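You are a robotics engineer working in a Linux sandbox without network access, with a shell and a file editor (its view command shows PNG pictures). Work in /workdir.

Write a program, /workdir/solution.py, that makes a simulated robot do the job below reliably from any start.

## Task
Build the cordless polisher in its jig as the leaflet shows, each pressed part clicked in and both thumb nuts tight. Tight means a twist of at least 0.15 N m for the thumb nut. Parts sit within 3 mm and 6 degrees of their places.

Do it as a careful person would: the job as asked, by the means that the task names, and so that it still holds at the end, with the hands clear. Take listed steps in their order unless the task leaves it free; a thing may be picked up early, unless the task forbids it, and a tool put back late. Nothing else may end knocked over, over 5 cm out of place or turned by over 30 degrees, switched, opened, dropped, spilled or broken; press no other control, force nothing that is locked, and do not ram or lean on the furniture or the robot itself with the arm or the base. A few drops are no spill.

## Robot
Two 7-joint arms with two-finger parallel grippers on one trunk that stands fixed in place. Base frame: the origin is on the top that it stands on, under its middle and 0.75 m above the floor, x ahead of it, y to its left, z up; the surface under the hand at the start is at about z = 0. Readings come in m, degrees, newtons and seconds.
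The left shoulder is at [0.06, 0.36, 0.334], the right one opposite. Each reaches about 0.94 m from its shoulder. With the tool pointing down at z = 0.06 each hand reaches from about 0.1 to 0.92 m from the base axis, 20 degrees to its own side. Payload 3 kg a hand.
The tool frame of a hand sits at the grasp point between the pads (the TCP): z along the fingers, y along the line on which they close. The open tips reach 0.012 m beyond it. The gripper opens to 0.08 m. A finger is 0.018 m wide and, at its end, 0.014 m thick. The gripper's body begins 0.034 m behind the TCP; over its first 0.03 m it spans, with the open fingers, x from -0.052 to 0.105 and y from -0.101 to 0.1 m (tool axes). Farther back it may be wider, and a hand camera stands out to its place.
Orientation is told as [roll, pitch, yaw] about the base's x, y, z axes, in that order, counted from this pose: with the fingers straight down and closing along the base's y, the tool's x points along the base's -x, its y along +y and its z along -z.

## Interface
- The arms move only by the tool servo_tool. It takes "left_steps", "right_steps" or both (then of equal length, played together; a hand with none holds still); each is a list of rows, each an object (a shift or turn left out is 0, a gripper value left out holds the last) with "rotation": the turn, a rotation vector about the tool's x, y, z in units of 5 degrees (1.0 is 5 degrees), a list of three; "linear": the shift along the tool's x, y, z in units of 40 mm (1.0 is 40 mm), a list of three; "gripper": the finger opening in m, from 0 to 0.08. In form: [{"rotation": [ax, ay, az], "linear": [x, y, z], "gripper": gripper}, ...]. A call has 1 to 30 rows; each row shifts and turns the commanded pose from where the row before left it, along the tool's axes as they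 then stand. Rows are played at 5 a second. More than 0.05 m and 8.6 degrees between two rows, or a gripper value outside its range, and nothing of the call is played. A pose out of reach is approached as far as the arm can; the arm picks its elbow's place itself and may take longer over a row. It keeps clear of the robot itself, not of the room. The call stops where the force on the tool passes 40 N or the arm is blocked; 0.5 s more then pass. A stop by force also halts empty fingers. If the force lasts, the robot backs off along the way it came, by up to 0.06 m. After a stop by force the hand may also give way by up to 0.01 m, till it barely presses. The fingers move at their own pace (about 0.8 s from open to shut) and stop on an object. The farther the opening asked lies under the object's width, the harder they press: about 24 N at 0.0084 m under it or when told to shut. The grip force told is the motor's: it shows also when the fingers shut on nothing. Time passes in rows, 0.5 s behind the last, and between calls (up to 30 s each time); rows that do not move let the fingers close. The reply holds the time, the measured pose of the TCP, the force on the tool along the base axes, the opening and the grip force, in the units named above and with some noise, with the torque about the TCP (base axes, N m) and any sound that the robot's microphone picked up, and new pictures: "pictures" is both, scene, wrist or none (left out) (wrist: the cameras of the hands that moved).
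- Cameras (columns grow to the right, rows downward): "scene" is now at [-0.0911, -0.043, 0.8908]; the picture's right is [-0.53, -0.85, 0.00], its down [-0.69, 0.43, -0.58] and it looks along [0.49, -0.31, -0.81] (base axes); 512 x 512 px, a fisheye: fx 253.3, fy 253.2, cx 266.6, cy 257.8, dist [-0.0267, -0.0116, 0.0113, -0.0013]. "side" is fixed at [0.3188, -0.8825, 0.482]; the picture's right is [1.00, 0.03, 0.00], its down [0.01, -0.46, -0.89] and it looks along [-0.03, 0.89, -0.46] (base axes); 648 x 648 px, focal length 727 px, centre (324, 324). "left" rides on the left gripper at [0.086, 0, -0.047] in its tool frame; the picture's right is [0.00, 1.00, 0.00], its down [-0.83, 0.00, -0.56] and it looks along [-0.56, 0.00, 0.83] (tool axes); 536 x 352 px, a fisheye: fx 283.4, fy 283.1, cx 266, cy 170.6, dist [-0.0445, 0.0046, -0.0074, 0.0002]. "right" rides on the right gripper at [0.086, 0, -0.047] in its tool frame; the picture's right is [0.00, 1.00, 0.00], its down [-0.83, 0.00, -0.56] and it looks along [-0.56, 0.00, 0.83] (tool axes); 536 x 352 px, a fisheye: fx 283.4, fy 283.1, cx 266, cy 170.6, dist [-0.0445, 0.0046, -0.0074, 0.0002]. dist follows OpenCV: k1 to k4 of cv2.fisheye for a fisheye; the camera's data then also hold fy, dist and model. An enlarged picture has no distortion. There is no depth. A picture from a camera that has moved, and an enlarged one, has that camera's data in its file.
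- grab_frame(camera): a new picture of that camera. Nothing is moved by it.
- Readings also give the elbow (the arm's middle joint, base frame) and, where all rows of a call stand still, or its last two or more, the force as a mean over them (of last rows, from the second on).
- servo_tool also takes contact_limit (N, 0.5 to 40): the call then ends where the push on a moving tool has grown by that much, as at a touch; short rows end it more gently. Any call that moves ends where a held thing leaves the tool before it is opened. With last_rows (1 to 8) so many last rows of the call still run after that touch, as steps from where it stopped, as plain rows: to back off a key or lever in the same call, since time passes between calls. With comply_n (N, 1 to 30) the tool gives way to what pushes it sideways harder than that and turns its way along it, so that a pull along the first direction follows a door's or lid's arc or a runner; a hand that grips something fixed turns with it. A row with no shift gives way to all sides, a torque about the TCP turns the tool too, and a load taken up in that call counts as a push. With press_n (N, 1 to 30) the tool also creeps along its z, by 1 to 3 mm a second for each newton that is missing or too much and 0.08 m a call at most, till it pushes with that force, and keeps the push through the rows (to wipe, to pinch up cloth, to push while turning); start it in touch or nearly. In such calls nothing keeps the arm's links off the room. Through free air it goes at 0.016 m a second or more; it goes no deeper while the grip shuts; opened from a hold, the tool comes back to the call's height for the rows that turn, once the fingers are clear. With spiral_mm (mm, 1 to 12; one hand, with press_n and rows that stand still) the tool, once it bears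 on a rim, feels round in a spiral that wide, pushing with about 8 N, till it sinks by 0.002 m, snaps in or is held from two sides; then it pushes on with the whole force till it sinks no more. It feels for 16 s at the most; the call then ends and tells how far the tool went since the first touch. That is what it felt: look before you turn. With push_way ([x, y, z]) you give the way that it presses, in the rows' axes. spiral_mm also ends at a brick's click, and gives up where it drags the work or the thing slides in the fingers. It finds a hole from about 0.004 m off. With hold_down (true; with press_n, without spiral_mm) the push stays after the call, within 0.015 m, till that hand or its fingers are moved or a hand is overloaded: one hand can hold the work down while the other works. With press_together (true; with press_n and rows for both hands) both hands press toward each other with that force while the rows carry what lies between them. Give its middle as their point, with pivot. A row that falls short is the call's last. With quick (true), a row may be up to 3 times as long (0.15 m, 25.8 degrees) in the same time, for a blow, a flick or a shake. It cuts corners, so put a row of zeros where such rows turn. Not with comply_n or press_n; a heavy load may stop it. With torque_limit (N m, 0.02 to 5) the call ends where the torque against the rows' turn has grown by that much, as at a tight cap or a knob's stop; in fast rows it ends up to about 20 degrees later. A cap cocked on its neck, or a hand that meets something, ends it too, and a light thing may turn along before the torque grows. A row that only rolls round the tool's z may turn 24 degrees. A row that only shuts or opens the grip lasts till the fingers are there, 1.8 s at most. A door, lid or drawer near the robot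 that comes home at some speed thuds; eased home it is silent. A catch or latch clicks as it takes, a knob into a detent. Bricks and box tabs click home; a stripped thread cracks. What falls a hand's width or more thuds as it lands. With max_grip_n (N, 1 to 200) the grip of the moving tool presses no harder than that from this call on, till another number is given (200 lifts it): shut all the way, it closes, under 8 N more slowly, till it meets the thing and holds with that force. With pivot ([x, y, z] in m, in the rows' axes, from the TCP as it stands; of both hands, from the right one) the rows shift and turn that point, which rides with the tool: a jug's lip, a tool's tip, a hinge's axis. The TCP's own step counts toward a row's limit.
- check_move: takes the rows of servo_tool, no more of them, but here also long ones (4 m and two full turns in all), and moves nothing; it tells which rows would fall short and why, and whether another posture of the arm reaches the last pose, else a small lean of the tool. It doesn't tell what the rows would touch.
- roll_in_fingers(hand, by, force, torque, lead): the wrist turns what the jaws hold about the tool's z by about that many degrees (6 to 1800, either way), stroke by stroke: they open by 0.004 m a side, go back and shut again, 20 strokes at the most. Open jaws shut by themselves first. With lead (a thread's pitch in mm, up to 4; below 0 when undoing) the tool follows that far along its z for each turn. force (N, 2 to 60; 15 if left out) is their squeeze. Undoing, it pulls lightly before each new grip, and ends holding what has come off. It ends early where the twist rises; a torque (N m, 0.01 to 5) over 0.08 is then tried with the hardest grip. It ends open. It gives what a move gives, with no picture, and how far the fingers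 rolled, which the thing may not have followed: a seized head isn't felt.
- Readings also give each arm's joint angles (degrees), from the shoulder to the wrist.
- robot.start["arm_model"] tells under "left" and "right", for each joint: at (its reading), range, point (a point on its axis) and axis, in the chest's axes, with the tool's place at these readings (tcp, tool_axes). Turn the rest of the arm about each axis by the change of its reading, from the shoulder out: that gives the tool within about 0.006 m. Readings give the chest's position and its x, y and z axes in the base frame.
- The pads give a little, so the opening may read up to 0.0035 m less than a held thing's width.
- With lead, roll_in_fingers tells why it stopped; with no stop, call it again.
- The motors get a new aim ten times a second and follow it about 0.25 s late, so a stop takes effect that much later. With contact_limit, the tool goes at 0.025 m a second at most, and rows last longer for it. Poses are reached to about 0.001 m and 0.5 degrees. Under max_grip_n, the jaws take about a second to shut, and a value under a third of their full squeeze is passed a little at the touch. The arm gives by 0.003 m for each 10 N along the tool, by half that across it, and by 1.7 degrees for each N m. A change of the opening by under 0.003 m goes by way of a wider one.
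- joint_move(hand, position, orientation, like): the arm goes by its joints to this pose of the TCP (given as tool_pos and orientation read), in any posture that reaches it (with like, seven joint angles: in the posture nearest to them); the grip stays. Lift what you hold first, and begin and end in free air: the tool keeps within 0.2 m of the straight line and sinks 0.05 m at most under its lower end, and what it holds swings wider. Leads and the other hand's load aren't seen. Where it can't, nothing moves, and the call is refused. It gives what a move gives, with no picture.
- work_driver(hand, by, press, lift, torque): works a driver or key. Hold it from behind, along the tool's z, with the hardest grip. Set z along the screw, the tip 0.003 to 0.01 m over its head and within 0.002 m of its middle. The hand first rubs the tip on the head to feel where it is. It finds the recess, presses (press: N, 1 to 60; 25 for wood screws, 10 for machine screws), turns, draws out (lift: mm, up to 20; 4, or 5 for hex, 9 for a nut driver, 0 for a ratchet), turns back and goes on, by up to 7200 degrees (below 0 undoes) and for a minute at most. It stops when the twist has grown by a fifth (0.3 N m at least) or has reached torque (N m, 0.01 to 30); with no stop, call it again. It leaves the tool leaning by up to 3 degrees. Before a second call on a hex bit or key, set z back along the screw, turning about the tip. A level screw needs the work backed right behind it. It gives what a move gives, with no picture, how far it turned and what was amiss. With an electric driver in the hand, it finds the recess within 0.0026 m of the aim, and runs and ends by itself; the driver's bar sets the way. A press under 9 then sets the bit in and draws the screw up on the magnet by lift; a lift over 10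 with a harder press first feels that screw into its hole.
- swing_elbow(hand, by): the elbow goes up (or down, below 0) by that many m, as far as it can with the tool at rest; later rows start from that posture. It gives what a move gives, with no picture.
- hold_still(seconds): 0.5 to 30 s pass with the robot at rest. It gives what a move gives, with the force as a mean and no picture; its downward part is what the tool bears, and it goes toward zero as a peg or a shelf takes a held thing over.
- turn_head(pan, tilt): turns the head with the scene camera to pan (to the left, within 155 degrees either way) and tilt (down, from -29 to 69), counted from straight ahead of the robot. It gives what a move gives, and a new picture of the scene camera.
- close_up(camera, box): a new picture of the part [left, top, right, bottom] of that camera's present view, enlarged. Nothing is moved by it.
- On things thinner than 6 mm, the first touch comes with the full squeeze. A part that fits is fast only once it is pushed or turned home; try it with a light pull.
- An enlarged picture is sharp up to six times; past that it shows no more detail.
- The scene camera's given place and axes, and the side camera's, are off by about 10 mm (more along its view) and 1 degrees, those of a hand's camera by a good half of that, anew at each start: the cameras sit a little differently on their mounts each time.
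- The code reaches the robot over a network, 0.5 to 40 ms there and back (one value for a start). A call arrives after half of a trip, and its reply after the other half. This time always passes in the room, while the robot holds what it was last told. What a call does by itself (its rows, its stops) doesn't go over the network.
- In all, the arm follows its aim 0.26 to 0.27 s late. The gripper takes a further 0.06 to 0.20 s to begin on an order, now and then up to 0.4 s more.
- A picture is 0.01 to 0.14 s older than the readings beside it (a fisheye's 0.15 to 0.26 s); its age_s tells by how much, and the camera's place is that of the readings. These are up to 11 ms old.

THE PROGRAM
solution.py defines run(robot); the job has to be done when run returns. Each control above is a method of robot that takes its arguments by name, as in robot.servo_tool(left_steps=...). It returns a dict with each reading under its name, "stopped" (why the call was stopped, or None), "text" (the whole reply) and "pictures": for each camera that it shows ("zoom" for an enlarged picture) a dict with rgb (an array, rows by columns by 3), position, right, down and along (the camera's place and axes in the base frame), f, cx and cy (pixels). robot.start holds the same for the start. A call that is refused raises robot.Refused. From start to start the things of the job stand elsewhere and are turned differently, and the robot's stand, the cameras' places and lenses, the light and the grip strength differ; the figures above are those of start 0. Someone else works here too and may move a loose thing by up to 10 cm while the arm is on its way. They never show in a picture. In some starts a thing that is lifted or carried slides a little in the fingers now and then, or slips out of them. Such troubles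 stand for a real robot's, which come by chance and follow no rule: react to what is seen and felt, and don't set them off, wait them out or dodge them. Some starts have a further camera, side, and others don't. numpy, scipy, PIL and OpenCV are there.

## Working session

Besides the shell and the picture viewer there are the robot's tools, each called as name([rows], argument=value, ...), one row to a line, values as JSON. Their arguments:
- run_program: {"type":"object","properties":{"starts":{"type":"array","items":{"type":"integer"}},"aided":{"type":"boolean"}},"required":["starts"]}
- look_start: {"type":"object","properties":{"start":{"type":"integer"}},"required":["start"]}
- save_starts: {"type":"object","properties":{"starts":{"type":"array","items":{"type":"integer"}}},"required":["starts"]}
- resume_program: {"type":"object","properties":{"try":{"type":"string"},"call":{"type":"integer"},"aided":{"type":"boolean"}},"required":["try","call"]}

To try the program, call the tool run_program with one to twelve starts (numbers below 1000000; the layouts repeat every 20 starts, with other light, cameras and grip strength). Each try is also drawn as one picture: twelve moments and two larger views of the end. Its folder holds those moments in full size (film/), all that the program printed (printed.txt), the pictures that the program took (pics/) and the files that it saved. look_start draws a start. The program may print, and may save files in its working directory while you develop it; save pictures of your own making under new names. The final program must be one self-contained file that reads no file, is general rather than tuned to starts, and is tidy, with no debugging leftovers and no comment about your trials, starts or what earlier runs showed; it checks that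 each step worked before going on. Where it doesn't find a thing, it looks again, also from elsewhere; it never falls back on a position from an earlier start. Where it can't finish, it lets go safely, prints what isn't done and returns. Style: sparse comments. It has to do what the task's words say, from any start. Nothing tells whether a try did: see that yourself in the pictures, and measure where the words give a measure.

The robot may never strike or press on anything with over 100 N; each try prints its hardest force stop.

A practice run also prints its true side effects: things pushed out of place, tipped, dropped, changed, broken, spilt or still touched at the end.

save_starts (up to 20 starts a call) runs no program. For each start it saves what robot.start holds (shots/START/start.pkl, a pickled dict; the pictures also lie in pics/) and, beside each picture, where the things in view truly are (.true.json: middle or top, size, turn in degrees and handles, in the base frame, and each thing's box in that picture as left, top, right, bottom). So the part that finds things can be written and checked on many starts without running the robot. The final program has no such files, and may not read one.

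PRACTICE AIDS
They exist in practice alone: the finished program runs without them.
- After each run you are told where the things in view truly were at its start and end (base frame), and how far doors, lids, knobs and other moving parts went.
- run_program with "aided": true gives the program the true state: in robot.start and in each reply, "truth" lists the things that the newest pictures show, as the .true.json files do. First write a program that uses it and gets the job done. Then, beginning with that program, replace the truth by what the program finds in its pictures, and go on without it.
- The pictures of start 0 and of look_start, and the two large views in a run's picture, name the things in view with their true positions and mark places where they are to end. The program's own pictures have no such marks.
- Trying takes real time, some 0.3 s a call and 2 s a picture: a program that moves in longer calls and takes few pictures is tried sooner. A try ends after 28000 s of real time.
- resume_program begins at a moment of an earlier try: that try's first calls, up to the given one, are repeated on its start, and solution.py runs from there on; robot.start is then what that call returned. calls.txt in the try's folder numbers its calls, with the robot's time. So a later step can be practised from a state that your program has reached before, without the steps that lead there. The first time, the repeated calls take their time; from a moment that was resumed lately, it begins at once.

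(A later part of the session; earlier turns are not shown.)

run_program(starts=[15,16,17,18,19,20,21,22,23,24,25,26], aided=true)

```text
start 15: the program ran to its end; ended at 22 s after 11 calls; force stops 0; side effects: none; picture: runs/025_start15/film.png
truly, at the start (base frame, m): ball bearing middle [0.307, 0.155, 0.012], turned -90.0 degrees; spindle bush middle [0.227, 0.215, 0.012], turned -90.0 degrees; motor middle [0.227, 0.285, 0.017], turned -90.0 degrees; battery pack middle [0.302, 0.355, 0.016], turned -90.0 degrees; top shell middle [0.316, -0.327, 0.018], turned -90.0 degrees; balance ring middle [0.227, 0.355, 0.012], turned -90.0 degrees; geared spindle middle [0.232, 0.155, 0.035], turned -90.0 degrees; speed control middle [0.307, 0.215, 0.028], turned -90.0 degrees; switch middle [0.307, 0.27, 0.028], turned -90.0 degrees; thumb nut middle [0.227, -0.21, 0.012], turned -90.0 degrees; thumb nut middle [0.227, -0.265, 0.012], turned -90.0 degrees; speed wheel middle [0.209, 0.06, 0.012], turned -90.0 degrees; power button middle [0.209, -0.12, 0.012], turned -90.0 degrees; backing plate middle [0.23, -0.345, 0.02], turned -90.0 degrees; polishing pad middle [0.23, -0.43, 0.017], turned -90.0 degrees; white helmet right vent slider middle [0.702, -0.182, 0.246], slid to -0.0 (shut 0.0, open 0.009)
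truly, at the end (base frame, m): ball bearing middle [0.307, 0.155, 0.012], turned -90.0 degrees; spindle bush middle [0.227, 0.215, 0.012], turned -90.0 degrees; motor middle [0.227, 0.285, 0.017], turned -90.0 degrees; battery pack middle [0.302, 0.355, 0.016], turned -90.0 degrees; top shell middle [0.316, -0.327, 0.018], turned -90.0 degrees; balance ring middle [0.227, 0.355, 0.012], turned -90.0 degrees; geared spindle middle [0.232, 0.155, 0.035], turned -90.0 degrees; speed control middle [0.307, 0.215, 0.028], turned -90.0 degrees; switch middle [0.307, 0.27, 0.028], turned -90.0 degrees; thumb nut middle [0.227, -0.21, 0.012], turned -90.0 degrees; thumb nut middle [0.227, -0.265, 0.012], turned -90.0 degrees; speed wheel middle [0.209, 0.06, 0.012], turned -90.0 degrees; power button middle [0.209, -0.12, 0.012], turned -90.0 degrees; backing plate middle [0.23, -0.345, 0.02], turned -90.0 degrees; polishing pad middle [0.23, -0.43, 0.017], turned -90.0 degrees; polisher housing middle [0.272, -0.03, 0.03], turned -90.0 degrees
truly, parts that move: white helmet right vent slider slides from 0 (shut) to 9 (open) mm: -0 at the start, -0 to -0 on the way, -0 at the end; red helmet visor turns from 0 (shut) to 75 (open) degrees: 39.6 at the start, 39.6 to 39.6 on the way, 39.6 at the end
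Stopped: stopped in row 13 (left hand): the arm was blocked (arm near the robot's body); the commanded pose is now the measured one
Not done: ball bearing, geared spindle, spindle bush, motor, switch, speed control, battery pack, top shell, first thumb nut, second thumb nut, power button, speed wheel, balance ring, backing plate, polishing pad

start 16: the program ran to its end; ended at 906 s after 607 calls; force stops 0; side effects: none; picture: runs/025_start16/film.png
truly, at the start (base frame, m): ball bearing middle [0.307, 0.155, 0.012], turned -90.0 degrees; spindle bush middle [0.227, 0.215, 0.012], turned -90.0 degrees; motor middle [0.227, 0.285, 0.017], turned -90.0 degrees; battery pack middle [0.302, 0.355, 0.016], turned -90.0 degrees; top shell middle [0.316, -0.327, 0.018], turned -90.0 degrees; balance ring middle [0.227, 0.355, 0.012], turned -90.0 degrees; geared spindle middle [0.232, 0.155, 0.035], turned -90.0 degrees; speed control middle [0.307, 0.215, 0.028], turned -90.0 degrees; switch middle [0.307, 0.27, 0.028], turned -90.0 degrees; thumb nut middle [0.227, -0.21, 0.012], turned -90.0 degrees; thumb nut middle [0.227, -0.265, 0.012], turned -90.0 degrees; speed wheel middle [0.209, 0.06, 0.012], turned -90.0 degrees; power button middle [0.209, -0.12, 0.012], turned -90.0 degrees; backing plate middle [0.23, -0.345, 0.02], turned -90.0 degrees; polishing pad middle [0.23, -0.43, 0.017], turned -90.0 degrees; red helmet right vent slider middle [0.643, 0.419, 0.207], slid to -0.0 (shut 0.0, open 0.009)
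truly, at the end (base frame, m): ball bearing middle [0.271, 0.08, 0.016], turned 54.0 degrees; spindle bush middle [0.271, 0.08, 0.032], turned -127.0 degrees; motor middle [0.272, 0.038, 0.021], turned -90.0 degrees; battery pack middle [0.272, -0.108, 0.02], turned -90.0 degrees; top shell middle [0.272, -0.03, 0.031], turned -90.0 degrees; balance ring middle [0.271, 0.08, 0.049], turned -158.0 degrees; geared spindle middle [0.271, 0.08, 0.039], turned -93.0 degrees; speed control middle [0.272, -0.03, 0.032], turned -90.0 degrees; switch middle [0.272, -0.057, 0.032], turned -90.0 degrees; thumb nut middle [0.272, 0.001, 0.049], turned 51.0 degrees; thumb nut middle [0.272, -0.154, 0.049], turned 85.0 degrees; speed wheel middle [0.272, -0.03, 0.05], turned 15.0 degrees; power button middle [0.272, -0.057, 0.05], turned -14.0 degrees; backing plate middle [0.271, 0.08, 0.07], turned -46.0 degrees; polishing pad middle [0.271, 0.08, 0.088], turned -30.0 degrees; polisher housing middle [0.272, -0.03, 0.03], turned -90.0 degrees
truly, parts that move: red helmet right vent slider slides from 0 (shut) to 9 (open) mm: -0 at the start, -0 to -0 on the way, -0 at the end; white helmet visor turns from 0 (shut) to 75 (open) degrees: -0 at the start, -0 to -0 on the way, -0 at the end
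second thumb nut: stopped in row 17 (left hand): the held thing left the tool; the commanded pose is now the measured one

start 17: the program ran to its end; ended at 926 s after 641 calls; force stops 0; side effects: none; picture: runs/025_start17/film.png
truly, at the start (base frame, m): ball bearing middle [0.307, 0.155, 0.012], turned -90.0 degrees; spindle bush middle [0.227, 0.215, 0.012], turned -90.0 degrees; motor middle [0.227, 0.285, 0.017], turned -90.0 degrees; battery pack middle [0.302, 0.355, 0.016], turned -90.0 degrees; top shell middle [0.316, -0.327, 0.018], turned -90.0 degrees; balance ring middle [0.227, 0.355, 0.012], turned -90.0 degrees; geared spindle middle [0.232, 0.155, 0.035], turned -90.0 degrees; speed control middle [0.307, 0.215, 0.028], turned -90.0 degrees; switch middle [0.307, 0.27, 0.028], turned -90.0 degrees; thumb nut middle [0.227, -0.21, 0.012], turned -90.0 degrees; thumb nut middle [0.227, -0.265, 0.012], turned -90.0 degrees; speed wheel middle [0.209, 0.06, 0.012], turned -90.0 degrees; power button middle [0.209, -0.12, 0.012], turned -90.0 degrees; backing plate middle [0.23, -0.345, 0.02], turned -90.0 degrees; polishing pad middle [0.23, -0.43, 0.017], turned -90.0 degrees; white helmet right vent slider middle [0.702, -0.182, 0.246], slid to -0.0 (shut 0.0, open 0.009)
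truly, at the end (base frame, m): ball bearing middle [0.273, 0.081, 0.016], turned 47.0 degrees; spindle bush middle [0.273, 0.08, 0.032], turned -151.0 degrees; motor middle [0.273, 0.038, 0.021], turned -90.0 degrees; battery pack middle [0.271, -0.108, 0.02], turned -90.0 degrees; top shell middle [0.272, -0.03, 0.031], turned -90.0 degrees; balance ring middle [0.273, 0.08, 0.049], turned -157.0 degrees; geared spindle middle [0.273, 0.08, 0.039], turned -121.0 degrees; speed control middle [0.272, -0.03, 0.032], turned -91.0 degrees; switch middle [0.271, -0.057, 0.031], turned -90.0 degrees; thumb nut middle [0.272, 0.001, 0.049], turned 48.0 degrees; thumb nut middle [0.271, -0.154, 0.049], turned 39.0 degrees; speed wheel middle [0.272, -0.03, 0.05], turned 12.0 degrees; power button middle [0.271, -0.057, 0.05], turned -15.0 degrees; backing plate middle [0.273, 0.08, 0.07], turned -44.0 degrees; polishing pad middle [0.273, 0.08, 0.088], turned -30.0 degrees; polisher housing middle [0.272, -0.03, 0.03], turned -90.0 degrees
truly, parts that move: white helmet right vent slider slides from 0 (shut) to 9 (open) mm: -0 at the start, -0 to -0 on the way, -0 at the end; red helmet right vent slider slides from 0 (shut) to 9 (open) mm: -0 at the start, -0 to -0 on the way, -0 at the end
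balance ring: the arm fell short

start 18: the program ran to its end; ended at 925 s after 646 calls; force stops 1, the hardest at 105 N; side effects: none; picture: runs/025_start18/film.png
truly, at the start (base frame, m): ball bearing middle [0.307, 0.155, 0.012], turned -90.0 degrees; spindle bush middle [0.227, 0.215, 0.012], turned -90.0 degrees; motor middle [0.227, 0.285, 0.017], turned -90.0 degrees; battery pack middle [0.302, 0.355, 0.016], turned -90.0 degrees; top shell middle [0.316, -0.327, 0.018], turned -90.0 degrees; balance ring middle [0.227, 0.355, 0.012], turned -90.0 degrees; geared spindle middle [0.232, 0.155, 0.035], turned -90.0 degrees; speed control middle [0.307, 0.215, 0.028], turned -90.0 degrees; switch middle [0.307, 0.27, 0.028], turned -90.0 degrees; thumb nut middle [0.227, -0.21, 0.012], turned -90.0 degrees; thumb nut middle [0.227, -0.265, 0.012], turned -90.0 degrees; speed wheel middle [0.209, 0.06, 0.012], turned -90.0 degrees; power button middle [0.209, -0.12, 0.012], turned -90.0 degrees; backing plate middle [0.23, -0.345, 0.02], turned -90.0 degrees; polishing pad middle [0.23, -0.43, 0.017], turned -90.0 degrees; white helmet right vent slider middle [0.702, -0.182, 0.246], slid to -0.0 (shut 0.0, open 0.009)
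truly, at the end (base frame, m): ball bearing middle [0.272, 0.08, 0.016], turned 45.0 degrees; spindle bush middle [0.272, 0.08, 0.032], turned -115.0 degrees; motor middle [0.273, 0.038, 0.021], turned -90.0 degrees; battery pack middle [0.272, -0.108, 0.02], turned -90.0 degrees; top shell middle [0.272, -0.029, 0.031], turned -90.0 degrees; balance ring middle [0.272, 0.08, 0.049], turned -153.0 degrees; geared spindle middle [0.272, 0.08, 0.039], turned -122.0 degrees; speed control middle [0.272, -0.03, 0.032], turned -90.0 degrees; switch middle [0.273, -0.057, 0.032], turned -91.0 degrees; thumb nut middle [0.272, 0.001, 0.049], turned 49.0 degrees; thumb nut middle [0.272, -0.154, 0.049], turned 46.0 degrees; speed wheel middle [0.272, -0.03, 0.05], turned 15.0 degrees; power button middle [0.273, -0.057, 0.05], turned -10.0 degrees; backing plate middle [0.272, 0.08, 0.07], turned -46.0 degrees; polishing pad middle [0.272, 0.08, 0.088], turned -31.0 degrees; polisher housing middle [0.272, -0.03, 0.03], turned -90.0 degrees
truly, parts that move: white helmet right vent slider slides from 0 (shut) to 9 (open) mm: -0 at the start, -0 to -0 on the way, -0 at the end; red helmet right vent slider slides from 0 (shut) to 9 (open) mm: -0 at the start, -0 to -0 on the way, -0 at the end
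spindle bush: the fingers did not close on the spindle bush

start 19: the program ran to its end; ended at 501 s after 338 calls; force stops 0; side effects: none; picture: runs/025_start19/film.png
truly, at the start (base frame, m): ball bearing middle [0.307, 0.155, 0.012], turned -90.0 degrees; spindle bush middle [0.227, 0.215, 0.012], turned -90.0 degrees; motor middle [0.227, 0.285, 0.017], turned -90.0 degrees; battery pack middle [0.302, 0.355, 0.016], turned -90.0 degrees; top shell middle [0.316, -0.327, 0.018], turned -90.0 degrees; balance ring middle [0.227, 0.355, 0.012], turned -90.0 degrees; geared spindle middle [0.232, 0.155, 0.035], turned -90.0 degrees; speed control middle [0.307, 0.215, 0.028], turned -90.0 degrees; switch middle [0.307, 0.27, 0.028], turned -90.0 degrees; thumb nut middle [0.227, -0.21, 0.012], turned -90.0 degrees; thumb nut middle [0.227, -0.265, 0.012], turned -90.0 degrees; speed wheel middle [0.209, 0.06, 0.012], turned -90.0 degrees; power button middle [0.209, -0.12, 0.012], turned -90.0 degrees; backing plate middle [0.23, -0.345, 0.02], turned -90.0 degrees; polishing pad middle [0.23, -0.43, 0.017], turned -90.0 degrees; red helmet right vent slider middle [0.643, 0.419, 0.207], slid to -0.0 (shut 0.0, open 0.009)
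truly, at the end (base frame, m): ball bearing middle [0.271, 0.081, 0.016], turned 45.0 degrees; spindle bush middle [0.272, 0.08, 0.032], turned -152.0 degrees; motor middle [0.228, 0.285, 0.017], turned -91.0 degrees; battery pack middle [0.302, 0.355, 0.016], turned -90.0 degrees; top shell middle [0.316, -0.327, 0.018], turned -90.0 degrees; balance ring middle [0.227, 0.355, 0.012], turned -90.0 degrees; geared spindle middle [0.272, 0.081, 0.039], turned -121.0 degrees; speed control middle [0.307, 0.215, 0.028], turned -90.0 degrees; switch middle [0.307, 0.27, 0.028], turned -90.0 degrees; thumb nut middle [0.227, -0.21, 0.012], turned -90.0 degrees; thumb nut middle [0.227, -0.265, 0.012], turned -90.0 degrees; speed wheel middle [0.209, 0.06, 0.012], turned -90.0 degrees; power button middle [0.209, -0.12, 0.012], turned -90.0 degrees; backing plate middle [0.23, -0.345, 0.02], turned -90.0 degrees; polishing pad middle [0.23, -0.43, 0.017], turned -90.0 degrees; polisher leaflet middle [0.468, 0.375, 0.133], turned -90.0 degrees
truly, parts that move: red helmet right vent slider slides from 0 (shut) to 9 (open) mm: -0 at the start, -0 to -0 on the way, -0 at the end; white helmet right vent slider slides from 0 (shut) to 9 (open) mm: -0 at the start, -0 to -0 on the way, -0 at the end
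motor: the motor has turned in the fingers
motor: the motor has to be set down and taken afresh
motor: the motor has to be set down and taken afresh
motor: the motor has to be set down and taken afresh
motor: the motor has to be set down and taken afresh
motor: the motor has to be set down and taken afresh
motor: the motor has to be set down and taken afresh
motor: the motor has to be set down and taken afresh
Stopped: the motor has to be set down and taken afresh
Not done: motor, switch, speed control, battery pack, top shell, first thumb nut, second thumb nut, power button, speed wheel, balance ring, backing plate, polishing pad

start 20: the program ran to its end; ended at 968 s after 676 calls; force stops 1, the hardest at 40 N; side effects: none; picture: runs/025_start20/film.png
truly, at the start (base frame, m): ball bearing middle [0.307, 0.155, 0.012], turned -90.0 degrees; spindle bush middle [0.227, 0.215, 0.012], turned -90.0 degrees; motor middle [0.227, 0.285, 0.017], turned -90.0 degrees; battery pack middle [0.302, 0.355, 0.016], turned -90.0 degrees; top shell middle [0.316, -0.327, 0.018], turned -90.0 degrees; balance ring middle [0.227, 0.355, 0.012], turned -90.0 degrees; geared spindle middle [0.232, 0.155, 0.035], turned -90.0 degrees; speed control middle [0.307, 0.215, 0.028], turned -90.0 degrees; switch middle [0.307, 0.27, 0.028], turned -90.0 degrees; thumb nut middle [0.227, -0.21, 0.012], turned -90.0 degrees; thumb nut middle [0.227, -0.265, 0.012], turned -90.0 degrees; speed wheel middle [0.209, 0.06, 0.012], turned -90.0 degrees; power button middle [0.209, -0.12, 0.012], turned -90.0 degrees; backing plate middle [0.23, -0.345, 0.02], turned -90.0 degrees; polishing pad middle [0.23, -0.43, 0.017], turned -90.0 degrees; red helmet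 right vent slider middle [0.643, 0.419, 0.207], slid to -0.0 (shut 0.0, open 0.009)
truly, at the end (base frame, m): ball bearing middle [0.273, 0.08, 0.016], turned 48.0 degrees; spindle bush middle [0.273, 0.08, 0.032], turned -157.0 degrees; motor middle [0.273, 0.037, 0.021], turned -90.0 degrees; battery pack middle [0.272, -0.109, 0.02], turned -90.0 degrees; top shell middle [0.272, -0.031, 0.031], turned -91.0 degrees; balance ring middle [0.273, 0.079, 0.049], turned -151.0 degrees; geared spindle middle [0.273, 0.08, 0.039], turned -121.0 degrees; speed control middle [0.272, -0.031, 0.032], turned -90.0 degrees; switch middle [0.272, -0.058, 0.032], turned -90.0 degrees; thumb nut middle [0.272, 0.0, 0.049], turned 60.0 degrees; thumb nut middle [0.271, -0.155, 0.049], turned 42.0 degrees; speed wheel middle [0.272, -0.031, 0.05], turned 15.0 degrees; power button middle [0.272, -0.058, 0.051], turned -11.0 degrees; backing plate middle [0.273, 0.08, 0.07], turned 30.0 degrees; polishing pad middle [0.273, 0.08, 0.088], turned -30.0 degrees; polisher housing middle [0.272, -0.031, 0.03], turned -90.0 degrees
truly, parts that move: red helmet right vent slider slides from 0 (shut) to 9 (open) mm: -0 at the start, -0 to -0 on the way, -0 at the end; white helmet right vent slider slides from 0 (shut) to 9 (open) mm: -0 at the start, -0 to -0 on the way, -0 at the end
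first thumb nut: stopped in row 2 (left hand): the held thing left the tool; the commanded pose is now the measured one
balance ring: the arm fell short

start 21: the program ran to its end; ended at 893 s after 593 calls; force stops 0; side effects: none; picture: runs/025_start21/film.png
truly, at the start (base frame, m): ball bearing middle [0.307, 0.155, 0.012], turned -90.0 degrees; spindle bush middle [0.227, 0.215, 0.012], turned -90.0 degrees; motor middle [0.227, 0.285, 0.017], turned -90.0 degrees; battery pack middle [0.302, 0.355, 0.016], turned -90.0 degrees; top shell middle [0.316, -0.327, 0.018], turned -90.0 degrees; balance ring middle [0.227, 0.355, 0.012], turned -90.0 degrees; geared spindle middle [0.232, 0.155, 0.035], turned -90.0 degrees; speed control middle [0.307, 0.215, 0.028], turned -90.0 degrees; switch middle [0.307, 0.27, 0.028], turned -90.0 degrees; thumb nut middle [0.227, -0.21, 0.012], turned -90.0 degrees; thumb nut middle [0.227, -0.265, 0.012], turned -90.0 degrees; speed wheel middle [0.209, 0.06, 0.012], turned -90.0 degrees; power button middle [0.209, -0.12, 0.012], turned -90.0 degrees; backing plate middle [0.23, -0.345, 0.02], turned -90.0 degrees; polishing pad middle [0.23, -0.43, 0.017], turned -90.0 degrees; red helmet right vent slider middle [0.643, 0.419, 0.207], slid to -0.0 (shut 0.0, open 0.009)
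truly, at the end (base frame, m): ball bearing middle [0.273, 0.079, 0.016], turned 47.0 degrees; spindle bush middle [0.273, 0.079, 0.032], turned -155.0 degrees; motor middle [0.273, 0.038, 0.021], turned -91.0 degrees; battery pack middle [0.272, -0.108, 0.02], turned -90.0 degrees; top shell middle [0.272, -0.031, 0.031], turned -91.0 degrees; balance ring middle [0.273, 0.08, 0.049], turned -157.0 degrees; geared spindle middle [0.272, 0.08, 0.039], turned -121.0 degrees; speed control middle [0.272, -0.03, 0.032], turned -91.0 degrees; switch middle [0.272, -0.058, 0.031], turned -90.0 degrees; thumb nut middle [0.272, 0.001, 0.049], turned 48.0 degrees; thumb nut middle [0.271, -0.154, 0.049], turned 40.0 degrees; speed wheel middle [0.272, -0.03, 0.05], turned 14.0 degrees; power button middle [0.272, -0.058, 0.05], turned -15.0 degrees; backing plate middle [0.272, 0.08, 0.07], turned -45.0 degrees; polishing pad middle [0.272, 0.08, 0.088], turned -30.0 degrees; polisher housing middle [0.272, -0.03, 0.03], turned -90.0 degrees
truly, parts that move: red helmet right vent slider slides from 0 (shut) to 9 (open) mm: -0 at the start, -0 to -0 on the way, -0 at the end; white helmet visor turns from 0 (shut) to 75 (open) degrees: -0 at the start, -0 to -0 on the way, -0 at the end
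ball bearing: stopped in row 3 (right hand): the held thing left the tool; the commanded pose is now the measured one

start 22: the program ran to its end; ended at 896 s after 601 calls; force stops 0; side effects: none; picture: runs/025_start22/film.png
truly, at the start (base frame, m): ball bearing middle [0.307, 0.155, 0.012], turned -90.0 degrees; spindle bush middle [0.227, 0.215, 0.012], turned -90.0 degrees; motor middle [0.227, 0.285, 0.017], turned -90.0 degrees; battery pack middle [0.302, 0.355, 0.016], turned -90.0 degrees; top shell middle [0.316, -0.327, 0.018], turned -90.0 degrees; balance ring middle [0.227, 0.355, 0.012], turned -90.0 degrees; geared spindle middle [0.232, 0.155, 0.035], turned -90.0 degrees; speed control middle [0.307, 0.215, 0.028], turned -90.0 degrees; switch middle [0.307, 0.27, 0.028], turned -90.0 degrees; thumb nut middle [0.227, -0.21, 0.012], turned -90.0 degrees; thumb nut middle [0.227, -0.265, 0.012], turned -90.0 degrees; speed wheel middle [0.209, 0.06, 0.012], turned -90.0 degrees; power button middle [0.209, -0.12, 0.012], turned -90.0 degrees; backing plate middle [0.23, -0.345, 0.02], turned -90.0 degrees; polishing pad middle [0.23, -0.43, 0.017], turned -90.0 degrees; white helmet right vent slider middle [0.702, -0.182, 0.246], slid to -0.0 (shut 0.0, open 0.009)
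truly, at the end (base frame, m): ball bearing middle [0.271, 0.08, 0.016], turned 49.0 degrees; spindle bush middle [0.271, 0.08, 0.032], turned -158.0 degrees; motor middle [0.273, 0.038, 0.021], turned -90.0 degrees; battery pack middle [0.272, -0.108, 0.02], turned -90.0 degrees; top shell middle [0.272, -0.03, 0.031], turned -90.0 degrees; balance ring middle [0.271, 0.079, 0.049], turned 159.0 degrees; geared spindle middle [0.271, 0.08, 0.039], turned -123.0 degrees; speed control middle [0.272, -0.03, 0.032], turned -90.0 degrees; switch middle [0.272, -0.057, 0.032], turned -90.0 degrees; thumb nut middle [0.272, 0.001, 0.049], turned 51.0 degrees; thumb nut middle [0.271, -0.154, 0.049], turned 40.0 degrees; speed wheel middle [0.272, -0.03, 0.05], turned 16.0 degrees; power button middle [0.272, -0.057, 0.05], turned -12.0 degrees; backing plate middle [0.271, 0.079, 0.07], turned -46.0 degrees; polishing pad middle [0.271, 0.079, 0.088], turned -30.0 degrees; polisher housing middle [0.272, -0.03, 0.03], turned -90.0 degrees
truly, parts that move: white helmet right vent slider slides from 0 (shut) to 9 (open) mm: -0 at the start, -0 to -0 on the way, -0 at the end; red helmet right vent slider slides from 0 (shut) to 9 (open) mm: -0 at the start, -0 to -0 on the way, -0 at the end

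start 23: the program ran to its end; ended at 902 s after 620 calls; force stops 1, the hardest at 40 N; side effects: none; picture: runs/025_start23/film.png
truly, at the start (base frame, m): ball bearing middle [0.307, 0.155, 0.012], turned -90.0 degrees; spindle bush middle [0.227, 0.215, 0.012], turned -90.0 degrees; motor middle [0.227, 0.285, 0.017], turned -90.0 degrees; battery pack middle [0.302, 0.355, 0.016], turned -90.0 degrees; top shell middle [0.316, -0.327, 0.018], turned -90.0 degrees; balance ring middle [0.227, 0.355, 0.012], turned -90.0 degrees; geared spindle middle [0.232, 0.155, 0.035], turned -90.0 degrees; speed control middle [0.307, 0.215, 0.028], turned -90.0 degrees; switch middle [0.307, 0.27, 0.028], turned -90.0 degrees; thumb nut middle [0.227, -0.21, 0.012], turned -90.0 degrees; thumb nut middle [0.227, -0.265, 0.012], turned -90.0 degrees; speed wheel middle [0.209, 0.06, 0.012], turned -90.0 degrees; power button middle [0.209, -0.12, 0.012], turned -90.0 degrees; backing plate middle [0.23, -0.345, 0.02], turned -90.0 degrees; polishing pad middle [0.23, -0.43, 0.017], turned -90.0 degrees; red helmet right vent slider middle [0.643, 0.419, 0.207], slid to -0.0 (shut 0.0, open 0.009)
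truly, at the end (base frame, m): ball bearing middle [0.271, 0.08, 0.016], turned 46.0 degrees; spindle bush middle [0.271, 0.08, 0.032], turned -156.0 degrees; motor middle [0.271, 0.038, 0.021], turned -90.0 degrees; battery pack middle [0.272, -0.108, 0.02], turned -90.0 degrees; top shell middle [0.272, -0.03, 0.031], turned -90.0 degrees; balance ring middle [0.271, 0.08, 0.049], turned -135.0 degrees; geared spindle middle [0.271, 0.08, 0.039], turned -123.0 degrees; speed control middle [0.272, -0.031, 0.032], turned -90.0 degrees; switch middle [0.273, -0.058, 0.032], turned -90.0 degrees; thumb nut middle [0.272, 0.0, 0.049], turned 51.0 degrees; thumb nut middle [0.273, -0.155, 0.049], turned 40.0 degrees; speed wheel middle [0.272, -0.031, 0.05], turned 14.0 degrees; power button middle [0.273, -0.058, 0.05], turned -14.0 degrees; backing plate middle [0.271, 0.08, 0.07], turned -46.0 degrees; polishing pad middle [0.271, 0.08, 0.088], turned -31.0 degrees; polisher housing middle [0.272, -0.031, 0.03], turned -90.0 degrees
truly, parts that move: red helmet right vent slider slides from 0 (shut) to 9 (open) mm: -0 at the start, -0 to -0 on the way, -0 at the end; white helmet visor turns from 0 (shut) to 75 (open) degrees: -0 at the start, -0 to -0 on the way, -0 at the end

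start 24: the program ran to its end; ended at 850 s after 578 calls; force stops 1, the hardest at 40 N; side effects: none; picture: runs/025_start24/film.png
truly, at the start (base frame, m): ball bearing middle [0.307, 0.155, 0.012], turned -90.0 degrees; spindle bush middle [0.227, 0.215, 0.012], turned -90.0 degrees; motor middle [0.227, 0.285, 0.017], turned -90.0 degrees; battery pack middle [0.302, 0.355, 0.016], turned -90.0 degrees; top shell middle [0.316, -0.327, 0.018], turned -90.0 degrees; balance ring middle [0.227, 0.355, 0.012], turned -90.0 degrees; geared spindle middle [0.232, 0.155, 0.035], turned -90.0 degrees; speed control middle [0.307, 0.215, 0.028], turned -90.0 degrees; switch middle [0.307, 0.27, 0.028], turned -90.0 degrees; thumb nut middle [0.227, -0.21, 0.012], turned -90.0 degrees; thumb nut middle [0.227, -0.265, 0.012], turned -90.0 degrees; speed wheel middle [0.209, 0.06, 0.012], turned -90.0 degrees; power button middle [0.209, -0.12, 0.012], turned -90.0 degrees; backing plate middle [0.23, -0.345, 0.02], turned -90.0 degrees; polishing pad middle [0.23, -0.43, 0.017], turned -90.0 degrees; red helmet right vent slider middle [0.643, 0.419, 0.207], slid to -0.0 (shut 0.0, open 0.009)
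truly, at the end (base frame, m): ball bearing middle [0.272, 0.08, 0.016], turned 46.0 degrees; spindle bush middle [0.272, 0.08, 0.032], turned -155.0 degrees; motor middle [0.273, 0.037, 0.021], turned -90.0 degrees; battery pack middle [0.272, -0.109, 0.02], turned -90.0 degrees; top shell middle [0.273, -0.031, 0.031], turned -90.0 degrees; balance ring middle [0.272, 0.08, 0.049], turned -158.0 degrees; geared spindle middle [0.272, 0.08, 0.039], turned -120.0 degrees; speed control middle [0.272, -0.03, 0.032], turned -90.0 degrees; switch middle [0.273, -0.058, 0.031], turned -90.0 degrees; thumb nut middle [0.272, 0.001, 0.049], turned 39.0 degrees; thumb nut middle [0.273, -0.154, 0.049], turned 40.0 degrees; speed wheel middle [0.272, -0.03, 0.05], turned 15.0 degrees; power button middle [0.273, -0.058, 0.05], turned -10.0 degrees; backing plate middle [0.272, 0.08, 0.07], turned -45.0 degrees; polishing pad middle [0.272, 0.08, 0.088], turned -30.0 degrees; polisher housing middle [0.272, -0.03, 0.03], turned -90.0 degrees
truly, parts that move: red helmet right vent slider slides from 0 (shut) to 9 (open) mm: -0 at the start, -0 to -0 on the way, -0 at the end; white helmet right vent slider slides from 0 (shut) to 9 (open) mm: -0 at the start, -0 to -0 on the way, -0 at the end

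start 25: the program ran to its end; ended at 855 s after 570 calls; force stops 0; side effects: none; picture: runs/025_start25/film.png
truly, at the start (base frame, m): ball bearing middle [0.307, 0.155, 0.012], turned -90.0 degrees; spindle bush middle [0.227, 0.215, 0.012], turned -90.0 degrees; motor middle [0.227, 0.285, 0.017], turned -90.0 degrees; battery pack middle [0.302, 0.355, 0.016], turned -90.0 degrees; top shell middle [0.316, -0.327, 0.018], turned -90.0 degrees; balance ring middle [0.227, 0.355, 0.012], turned -90.0 degrees; geared spindle middle [0.232, 0.155, 0.035], turned -90.0 degrees; speed control middle [0.307, 0.215, 0.028], turned -90.0 degrees; switch middle [0.307, 0.27, 0.028], turned -90.0 degrees; thumb nut middle [0.227, -0.21, 0.012], turned -90.0 degrees; thumb nut middle [0.227, -0.265, 0.012], turned -90.0 degrees; speed wheel middle [0.209, 0.06, 0.012], turned -90.0 degrees; power button middle [0.209, -0.12, 0.012], turned -90.0 degrees; backing plate middle [0.23, -0.345, 0.02], turned -90.0 degrees; polishing pad middle [0.23, -0.43, 0.017], turned -90.0 degrees; white helmet right vent slider middle [0.702, -0.182, 0.246], slid to -0.0 (shut 0.0, open 0.009)
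truly, at the end (base frame, m): ball bearing middle [0.273, 0.079, 0.016], turned 48.0 degrees; spindle bush middle [0.274, 0.079, 0.032], turned -155.0 degrees; motor middle [0.272, 0.037, 0.021], turned -90.0 degrees; battery pack middle [0.272, -0.109, 0.02], turned -90.0 degrees; top shell middle [0.273, -0.031, 0.031], turned -90.0 degrees; balance ring middle [0.273, 0.079, 0.049], turned -133.0 degrees; geared spindle middle [0.273, 0.079, 0.039], turned -121.0 degrees; speed control middle [0.272, -0.031, 0.032], turned -90.0 degrees; switch middle [0.273, -0.058, 0.032], turned -90.0 degrees; thumb nut middle [0.273, 0.0, 0.049], turned 40.0 degrees; thumb nut middle [0.272, -0.155, 0.049], turned 45.0 degrees; speed wheel middle [0.272, -0.031, 0.05], turned 14.0 degrees; power button middle [0.273, -0.058, 0.05], turned -16.0 degrees; backing plate middle [0.273, 0.079, 0.07], turned -46.0 degrees; polishing pad middle [0.273, 0.079, 0.088], turned -30.0 degrees; polisher housing middle [0.272, -0.031, 0.03], turned -90.0 degrees
truly, parts that move: white helmet right vent slider slides from 0 (shut) to 9 (open) mm: -0 at the start, -0 to -0 on the way, -0 at the end; red helmet right vent slider slides from 0 (shut) to 9 (open) mm: -0 at the start, -0 to -0 on the way, -0 at the end

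start 26: the simulator could not run this start; take another
```

```bash
cd /workdir; sed -n 310,424p dev/p3_job.py
```

```text
                if tilt(T) < 4:
                    T = flat(T[:3, 3], heading(T))
                if tilt(T) < 4 and abs(T[2, 3] - self.mat) < 1.5:
                    T = fit(views, SHAPES[step.kind], at_height(T, self.mat), [2, 2, 0, 0, 0, 2 * bool(SHAPES[step.kind].period)])[0]
                self.remember(step.kind, 1.0, T)
                return True
        return False

    def search(self, step):
        """Looks for a part around where it was last, and then all over."""
        place, self.lost = self.lost, None
        if place is not None and self.hunt(step, place, 55):
            return
        place = self.seat(step)[:3, 3] if place is None else place
        for arm in self.arms_for(place):
            self.use(arm)
            stations = [(u, v * arm.side) for u in (50, 180, 300, 400) for v in (0, 75, -60)]
            line = self.outward(self.housing)
            for u, v in sorted(stations, key=lambda s: np.linalg.norm(apply(line, [s[0] + 20, 2 * s[1], 0]) - place)):
                self.use(arm)
                seen = [T for kind, merit, T in self.survey(u, v, [step.kind]) if merit > 0.45 and not self.taken(kind, merit, T)]
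                if seen and self.hunt(step, seen[0][:3, 3], 20):
                    return
        raise Lost(f'the {step.name} was not found')

    def locate(self, step):
        if self.lost is not None or not self.sightings[step.kind]:
            self.search(step)
        return min(self.wanted(step.kind), key=lambda T: np.linalg.norm((T - self.seat(step))[:2, 3]))

    def look_at(self, step, T):
        radius = min(np.hypot(*bulk(step.kind)[:, :2].T).max(), 60)
        return self.arm.look(T[:3, 3] + step.height / 2 * UP, radius + step.height / 3 + 12)

    def inspect(self, step, T):
        """A close look at a loose part. Gives its pose, or None if it is not where it was seen before."""
        tag('inspect', step.kind, T)  #DEV
        found = find(self.look_at(step, T), step.kind, T[:3, 3], 8, T)
        log('   inspect', [(round(float(m), 2), desc(T), DEV.truth(step, T)) for m, T in found[:1]], np.array([m for m, T in found[1:3]]))  #DEV
        found = [seen for merit, seen in found if merit > max(LIKELY - 0.08, found[0][0] - 0.1) and alike(step.kind, seen, T)]
        return aligned(step.kind, found[0], T) if found else None

    # -------------------------------------------------------- picking up

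    def placing_turn(self, step):
        arm, along = self.arm, heading(self.housing)
        if step.kind == 'nut':
            return self.stroke_start(step) - along
        return min(step.turns, key=lambda turn: abs(arm.side * arm.unwound(along + turn) - 120))

    def grasp(self, step, T, yaw, lean, lift=0):
        height = step.tip + lift + TIP * np.cos(np.radians(lean)) + 9 * abs(np.sin(np.radians(lean)))
        return hand_pose(apply(levelled(step, T), [step.offset, 0, height]), yaw, lean)

    def plan(self, step, T):
        """The best grasp that is free and in reach, as (yaw, lean, lift, opening), or None."""
        arm, points, options = self.arm, self.obstacles(T), []
        points = points[np.hypot(*(points - T[:3, 3])[:, :2].T) < 125]
        shape = SHAPES[step.kind]
        yaws = heading(T) + self.placing_turn(step) + np.arange(0, 360, shape.period) if shape.period else np.arange(0, 360, 15)
        lifts = [0] + [lift for lift in (2, 4, 6) if step.tip + lift < min(step.height, shape.face[0, 2]) - 2.4]
        for yaw, lean, lift, spare in product(yaws, step.leans, lifts, (14, 8)):
            tool = self.grasp(step, T, yaw, lean, lift)
            cant = abs(tool[:3, 1] @ T[:3, 2])
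            opening = step.width + spare + 12 * cant
            room = clearance(tool, opening, points)
            twist = arm.side * arm.unwound(yaw) - arm.bearing(T[:3, 3])
            outreach = apply(tool, [[105, 0, -40], [0, 101, -40], [0, -101, -40]])[:, 0].max() - self.housing[0, 3]
            if room > 0.8 and -105 < twist < 195:
                cost = max(0, 7 - room) + abs(lean) / 4 + abs(twist - 50) / 50 + (14 - spare) / 3 + max(0, outreach - 110) / 20
                options.append((cost + 25 * cant + (lift and 10 + lift), yaw, lean, lift, opening))
        tried, barely = set(), None
        for _, yaw, lean, lift, opening in sorted(options):
            tool = self.grasp(step, T, yaw, lean, lift)
            way = self.way_to(moved(tool, HOVER * UP)) + [tool]
            if (yaw, lean) not in tried and arm.reaches(way):
                log('   plan', round(arm.unwound(yaw), 1), lean, lift, round(opening, 1), 'tried', len(tried), 'room %.1f' % clearance(tool, opening, points))  #DEV
                if arm.reaches(way + [moved(tool, shift) for shift in ([-3, 3, -1.5], [-3, -3, -1.5])]):
                    return yaw, lean, lift, opening
                barely = barely or (yaw, lean, lift, opening)
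            tried.add((yaw, lean))
        return barely

    def approach(self, step):
        """Brings the open fingers over the part. Gives the part's pose, the grasp and by how much it is a shallow one."""
        for first in (True, False):
            T = self.locate(step)
            self.lost = T[:3, 3]
            for arm in self.arms_for(T[:3, 3]):
                self.use(arm)
                choice = self.plan(step, T)
                if choice:
                    break
            self.forget(T)
            if not choice:
                raise Lost(f'no way was found to take the {step.name}')
            yaw, lean, lift, opening = choice
            arm.move(*self.way_to(moved(self.grasp(step, T, yaw, lean), HOVER * UP)), opening=opening, rest=2)
            seen = T if tilt(T) > 4 else self.inspect(step, T)
            if seen is not None or not first:
                break
        seen = T if seen is None else seen
        tool = self.grasp(step, seen, yaw + heading(seen) - heading(T), lean, lift)
        above = moved(tool, (min(step.height - step.tip, 14) + 4 + step.width / 2 * np.sin(np.radians(tilt(T)))) * UP)
        arm.move(above, step=25)
        arm.settle(above, within=0.6)
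        return seen, tool, lift

    def pick(self, step):
        T, tool, lift = self.approach(step)
        arm = self.arm
        if arm.descend(tool[2, 3], 5, 4) and arm.tool[2, 3] > tool[2, 3] + 2:
            raise Trouble(f'the fingers met something on their way to the {step.name}')
        arm.grip(0)
        self.link.events -= {'left the tool', 'snap'}
```

```bash
cd /workdir; cat dev/p2_arm.py; cat dev/p0_dev.py
```

```text
# ---------------------------------------------------------------- the arms

TIP = 12.2
HAND_BOXES = [(32, 32, 101), (52, 0, 35), (0, 105, 18)]  # behind, ahead, aside; all from 34 above the TCP


class Trouble(Exception):
    pass


def hand_pose(position, yaw, lean=0.0):
    return pose(position, rot('ZY', [yaw, lean]) @ DOWN)


def clearance(tool, opening, points, load=None):
    """The least distance from the hand with its load, or from their way down, to any of the points."""
    x, y, z = apply(np.linalg.inv(tool), points).T
    y = abs(y)
    boxes = [(b, a, -w, w, -34) for b, a, w in HAND_BOXES]
    boxes += [(w, w, opening / 2, opening / 2 + t, end) for w, t, end in ((9, 15, TIP), (10, 20, -4), (11, 27, -16))]
    if load is not None:
        boxes.append((-load[:, 0].min(), load[:, 0].max(), 0, abs(load[:, 1]).max(), load[:, 2].max()))
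    gaps = [np.linalg.norm(np.maximum([np.maximum(-behind - x, x - ahead), np.maximum(near - y, y - far), z - end], 0), axis=0)
            for behind, ahead, near, far, end in boxes]
    return float(np.min(gaps, initial=100))


class Link:
    """The robot, its latest readings and what it has heard."""

    def __init__(self, robot):
        self.robot, self.reply = robot, dict(robot.start)
        self.events = set()

    def __call__(self, control, **arguments):
        DEV.count += 1  #DEV
        try:
            reply = getattr(self.robot, control)(**arguments)
        except self.robot.Refused as refusal:
            raise Trouble(f'{control} was refused: {refusal}')
        self.reply.update(reply)
        for line in reply['text'].splitlines():
            if line.startswith('heard'):
                self.events.update(sound for sound in ('snap', 'pop') if sound in line)
        if 'left the tool' in (reply['stopped'] or ''):
            self.events.add('left the tool')
        DEV.note(self, control, arguments, reply)  #DEV
        return reply

    def noticed(self, event):
        """Whether this has happened since it was last asked. A part snaps home and pops loose."""
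        came = event in self.events
        self.events.discard(event)
        return came


class Arm:
    """Each arm works across the robot's middle, as neither can reach down beside its own foot."""

    def __init__(self, link, hand):
        self.link, self.hand = link, hand
        self.side = 1 if hand == 'right' else -1
        self.foot = np.array([60.0, -360.0 * self.side])
        self.lens = link.robot.start['pictures'][hand]
        self.mount, self.white = np.zeros(6), None

    def reading(self, name):
        return np.array(self.link.reply[f'{self.hand}_{name}'], float)

    @property
    def tool(self):
        return pose(self.reading('tool_pos') * 1000, rot('xyz', self.reading('orientation')) @ DOWN)

    @property
    def gap(self):
        return float(self.reading('finger_gap')) * 1000

    def unwound(self, yaw):
        return self.side * (wrap(self.side * yaw - 95) + 95)

    def angles(self, T):
        yaw, lean, roll = Rot.from_matrix(T[:3, :3] @ DOWN).as_euler('ZYX', degrees=True)
        return np.array([self.unwound(yaw), lean, roll])

    def bearing(self, point):
        """The direction from the arm's foot to a point, counted toward the far side."""
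        return np.degrees(np.arctan2(self.side * (point[1] - self.foot[1]), point[0] - self.foot[0]))

    def path(self, goals, step=40.0, turn=8.0):
        """The poses from here through the goals, at most a step and a turn apart."""
        path = [self.tool]
        for goal in goals:
            start, a, b = path[-1][:3, 3], self.angles(path[-1]), self.angles(goal)
            count = int(np.ceil(max(np.linalg.norm(goal[:3, 3] - start) / step, np.linalg.norm(b - a) / turn, 1) - 0.01))
            path += [pose(start + k * (goal[:3, 3] - start), rot('ZYX', a + k * (b - a)) @ DOWN)
                     for k in np.arange(1, count + 1) / count]
        return path

    def rows(self, goals, step=40.0, turn=8.0):
        path = self.path(goals, step, turn)
        changes = [np.linalg.inv(before) @ after for before, after in zip(path, path[1:])]
        return [{'linear': (change[:3, 3] / 40).tolist(),
                 'rotation': (Rot.from_matrix(change[:3, :3]).as_rotvec(degrees=True) / 5).tolist()} for change in changes]

    def plumb(self, drop, step):
        """Rows straight down (up below 0) that leave the rest of the commanded pose alone."""
        count = int(np.ceil(abs(drop) / step))
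        return [{'linear': (-self.tool[2, :3] * drop / count / 40).tolist()} for _ in range(count)]

    def play(self, rows, **options):
        """Plays rows. True if a touch or a twist that was asked for ended them; other stops are trouble."""
        for i in range(0, len(rows), 30):
            stopped = self.link('servo_tool', **{f'{self.hand}_steps': rows[i:i + 30]}, **options)['stopped']
            if stopped and (not options or any(word in stopped for word in ('left the', 'slipped', 'blocked'))):
                raise Trouble(stopped)
            if stopped:
                return True
        return False

    def reaches(self, goals):
        return 'every row is in reach' in self.link('check_move', **{f'{self.hand}_steps': self.rows(goals, 120, 40)})['text']

    def move(self, *goals, step=40.0, opening=None, rest=0):
        rows = self.rows(goals, step)
        if opening is not None:
            rows[0]['gripper'] = min(opening, 80) / 1000
        self.play(rows + [{}] * rest)
        if np.linalg.norm(self.tool[:3, 3] - goals[-1][:3, 3]) > 12:
            raise Trouble('the arm fell short')

    def settle(self, goal, points=((0, 0, TIP),), within=0.3):
        """Corrects the pose until the given points of the tool are over their places."""
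        for tries_left in range(5, -1, -1):
            off = apply(goal, points) - apply(self.tool, points)
            if abs(off).max() > 8:
                raise Trouble('the arm fell short')
            if not tries_left or np.hypot(*off[:, :2].T).max() < within + 0.06 * (5 - tries_left):
                log('   settle', 5 - tries_left, off.ravel())  #DEV
                return
            self.play([{name: [0.7 * v for v in values] for name, values in row.items()} for row in self.rows([goal])])

    def descend(self, z, limit, step=1.5):
        """Goes straight down to a height. True if it met something on the way."""
        drop = self.tool[2, 3] - z
        return drop > 0.1 and self.play(self.plumb(drop, step), contact_limit=limit)

    def feel_for_hole(self):
        before = self.tool
        self.play([{}] * 5, press_n=6, spiral_mm=3)
        log('   SPIRAL', (self.tool - before)[:3, 3])  #DEV
        if np.hypot(*(self.tool - before)[:2, 3]) > 4.5:
            raise Trouble('the hand slid off while feeling for the hole')

    def rise(self, z, gently=0.0):
        height = z - self.tool[2, 3]
        if height > 1:
            gently = min(gently, height)
            self.play(self.plumb(-gently, 5) + self.plumb(gently - height, 30))

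    def grip(self, opening):
        self.play([{'gripper': min(opening, 80) / 1000}])

    def holds(self, width):
        return abs(self.gap - width + 1) < 4 and self.reading('gripper_force') > 3

    def swing(self, T, like):
        self.link('joint_move', hand=self.hand, position=(T[:3, 3] / 1000).tolist(), like=like,
                  orientation=Rot.from_matrix(T[:3, :3] @ DOWN).as_euler('xyz', degrees=True).tolist())

    def over_work(self, z):
        return hand_pose([300, 130 * self.side, z], 90 * self.side)

    def come(self, z):
        """Goes over the work with the elbow up."""
        T = self.over_work(z)
        turn = self.bearing(T[:3, 3])
        self.swing(T, [turn, 5, 0, 122, 0, 53, turn - 90])

    def park(self):
        if self.side * self.tool[1, 3] > 150:
            self.move(self.over_work(self.tool[2, 3]))
        self.swing(hand_pose([200, -800 * self.side, 500], 0), [0, -36, -53, 111, -28, 92, -48])

    def picture(self, u, v, half):
        height, width = self.lens['rgb'].shape[:2]
        u, v = int(np.clip(u, half, width - half)), int(np.clip(v, half, height - half))
        for _ in range(3):
            before = self.tool
            time.sleep(0.3)  # a picture is up to 0.26 s older than its readings
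            reply = self.link('close_up', camera=self.hand, box=[u - half, v - half, u + half, v + half])
            if np.linalg.norm((self.tool - before)[:3, 3]) < 0.45:
                break
            log('   moving', (self.tool - before)[:3, 3])  #DEV
        view = View(reply['pictures']['zoom'], self.tool[:3, 3], self.mount, self.white)
        DEV.keep(self, view)  #DEV
        return view

    def look(self, point, radius):
        """An enlarged picture of what lies within `radius` of a point."""
        d = apply(np.linalg.inv(self.tool @ nudged(pose(CAMERA_AT, CAMERA_AXES), self.mount, CAMERA_AXES)), point)
        return self.picture(*to_pixels(self.lens, d), int(np.clip(self.lens['f'] * radius / np.linalg.norm(d), 45, 140)))

    def look_between_fingers(self):
        return self.picture(self.lens['cx'], np.inf, 115)

    def look_around(self):
        return self.picture(self.lens['cx'], 0, 140)

import pickle, base64, time as _time
np.set_printoptions(suppress=True, precision=2, linewidth=220)
class DEV:
    count = 0; t = 0; label = None; things = None; state = None; n = 0
    @classmethod
    def note(c, link, control, args, reply):
        c.t = reply.get('t', c.t)
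        if reply.get('truth'): c.things = reply['truth']
        s = reply.get('stopped')
        for line in reply['text'].splitlines():
            if line.startswith('heard'): log('   ***', line, 'call', c.count)
        if s and 'as much as was asked' not in s and 'torque' not in s and 'bears again' not in s: log('   STOP', control, s[:260])
    @classmethod
    def keep(c, arm, view):
        lens = {k: v for k, v in view.lens.items() if k != 'rgb'}
        with open('views.pkl', 'ab') as f:
            pickle.dump(dict(call=c.count, tag=c.label, hand=arm.hand, lens=lens, tcp=arm.tool[:3, 3], mount=arm.mount, white=arm.white, gap=arm.gap, truth=c.things, jpg=cv2.imencode('.png', view.lens['rgb'])[1]), f)
    @classmethod
    def truth(c, step, T):
        th = c.things
        while isinstance(th, dict): th = th.get('things') or next(iter(th.values()), None)
        if not th: return ''
        th = [t for t in th if t['name'] in step.name]
        if not th: return ''
        mid = apply(T, [5 * (step.kind == 'motor'), 0, step.height / 2])
        t = min(th, key=lambda t: np.linalg.norm(np.array(t['centre']) * 1000 - mid))
        return f"TRUE-off {np.array(t['centre']) * 1000 - mid} yaw {t.get('yaw')} tilt {t.get('tilt')}"
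    @classmethod
    def save(c, job, step):
        log('==', step.name, 'call', c.count)
        if step is STEPS[0] or step.kind == 'lid':
            log('   seen', {k: [(round(float(m), 2), T[:2, 3].round().astype(int).tolist()) for m, T in v] for k, v in job.sightings.items()})
        with open('states.pkl', 'ab') as f:
            pickle.dump((c.count, dict(arms=[(a.mount, a.white) for a in job.arms], arm=job.arms.index(job.arm), done=len(job.done), count=c.count,
                  rest={k: v for k, v in vars(job).items() if k not in ('link', 'arms', 'arm', 'done')})), f)
    @classmethod
    def restore(c, job):
        if not c.state: return False
        s = pickle.loads(base64.b64decode(c.state))
        for a, (m, w), lens in zip(job.arms, s['arms'], s['lenses']): a.mount, a.white, a.lens = m, w, dict(lens, rgb=np.zeros((352, 536, 1)))
        job.arm = job.arms[s['arm']]; job.done = STEPS[:s['done']]; c.count = s['count']
        vars(job).update(s['rest'])
        return True
def log(*a):
    with open('log.txt', 'a') as f: print(f'{DEV.t:4.0f}', *a, file=f)
def tag(*a): DEV.label = a
def desc(T): return f"{T[:3,3]} {heading(T):.2f}"
```

```bash
cd /workdir; for k in 15 18; do echo == $k; grep -E "CAL|moving|SPIRAL|TROUBLE|pop|MISSED|STOP|hunt" runs/025_start$k/log.txt | cut -c1-260; done; cat runs/025_start15/calls.txt | cut -c1-200
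```

```text
== 15
  19    STOP servo_tool stopped in row 13 (left hand): the arm was blocked (arm near the robot's body); the commanded pose is now the measured one
== 18
  28 CAL left [-1.66 -0.08  7.67  0.51  0.21  0.57] [271.67 -30.11   5.87] 89.84 [0.84 0.74 0.87 0.9 ]
  40 CAL left [-1.71  0.23  7.42  0.55  0.22  0.57] [271.67 -30.11   6.2 ] 89.85 [0.83 0.73 0.87 0.9 ]
 102 CAL right [-1.41  3.07 -6.63  0.09 -0.47 -0.37] [271.75 -30.07   6.2 ] 90.01 [0.79 0.73 0.85 0.92]
 200 TROUBLE the fingers did not close on the spindle bush
 208    hunt 0.92 [272.34 151.     6.2 ] 0.00 tilt 0.0 TRUE-off [-0.34  0.   -0.1 ] yaw -65.0 tilt 0
 235    *** heard: pop call 145
 465    SPIRAL [-1.8  0.8 -3.9]
 693    *** heard: snap, pop call 430
 781    *** heard: pop call 495
 781    SPIRAL [ -2.    0.7 -25.3]
 843    *** heard: pop call 552
 856    STOP servo_tool stopped in row 11 (left hand): the force on the tool passed its limit at 105 N (the readings are from after the stop); the commanded pose is now the measured one
1 1.6 s servo_tool
2 3.2 s servo_tool
3 5.8 s joint_move
4 7.2 s turn_head
5 9.9 s joint_move
6 9.9 s check_move
7 13.2 s servo_tool
8 13.6 s close_up
9 15.1 s check_move
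10 18.9 s servo_tool
11 22.5 s servo_tool
```

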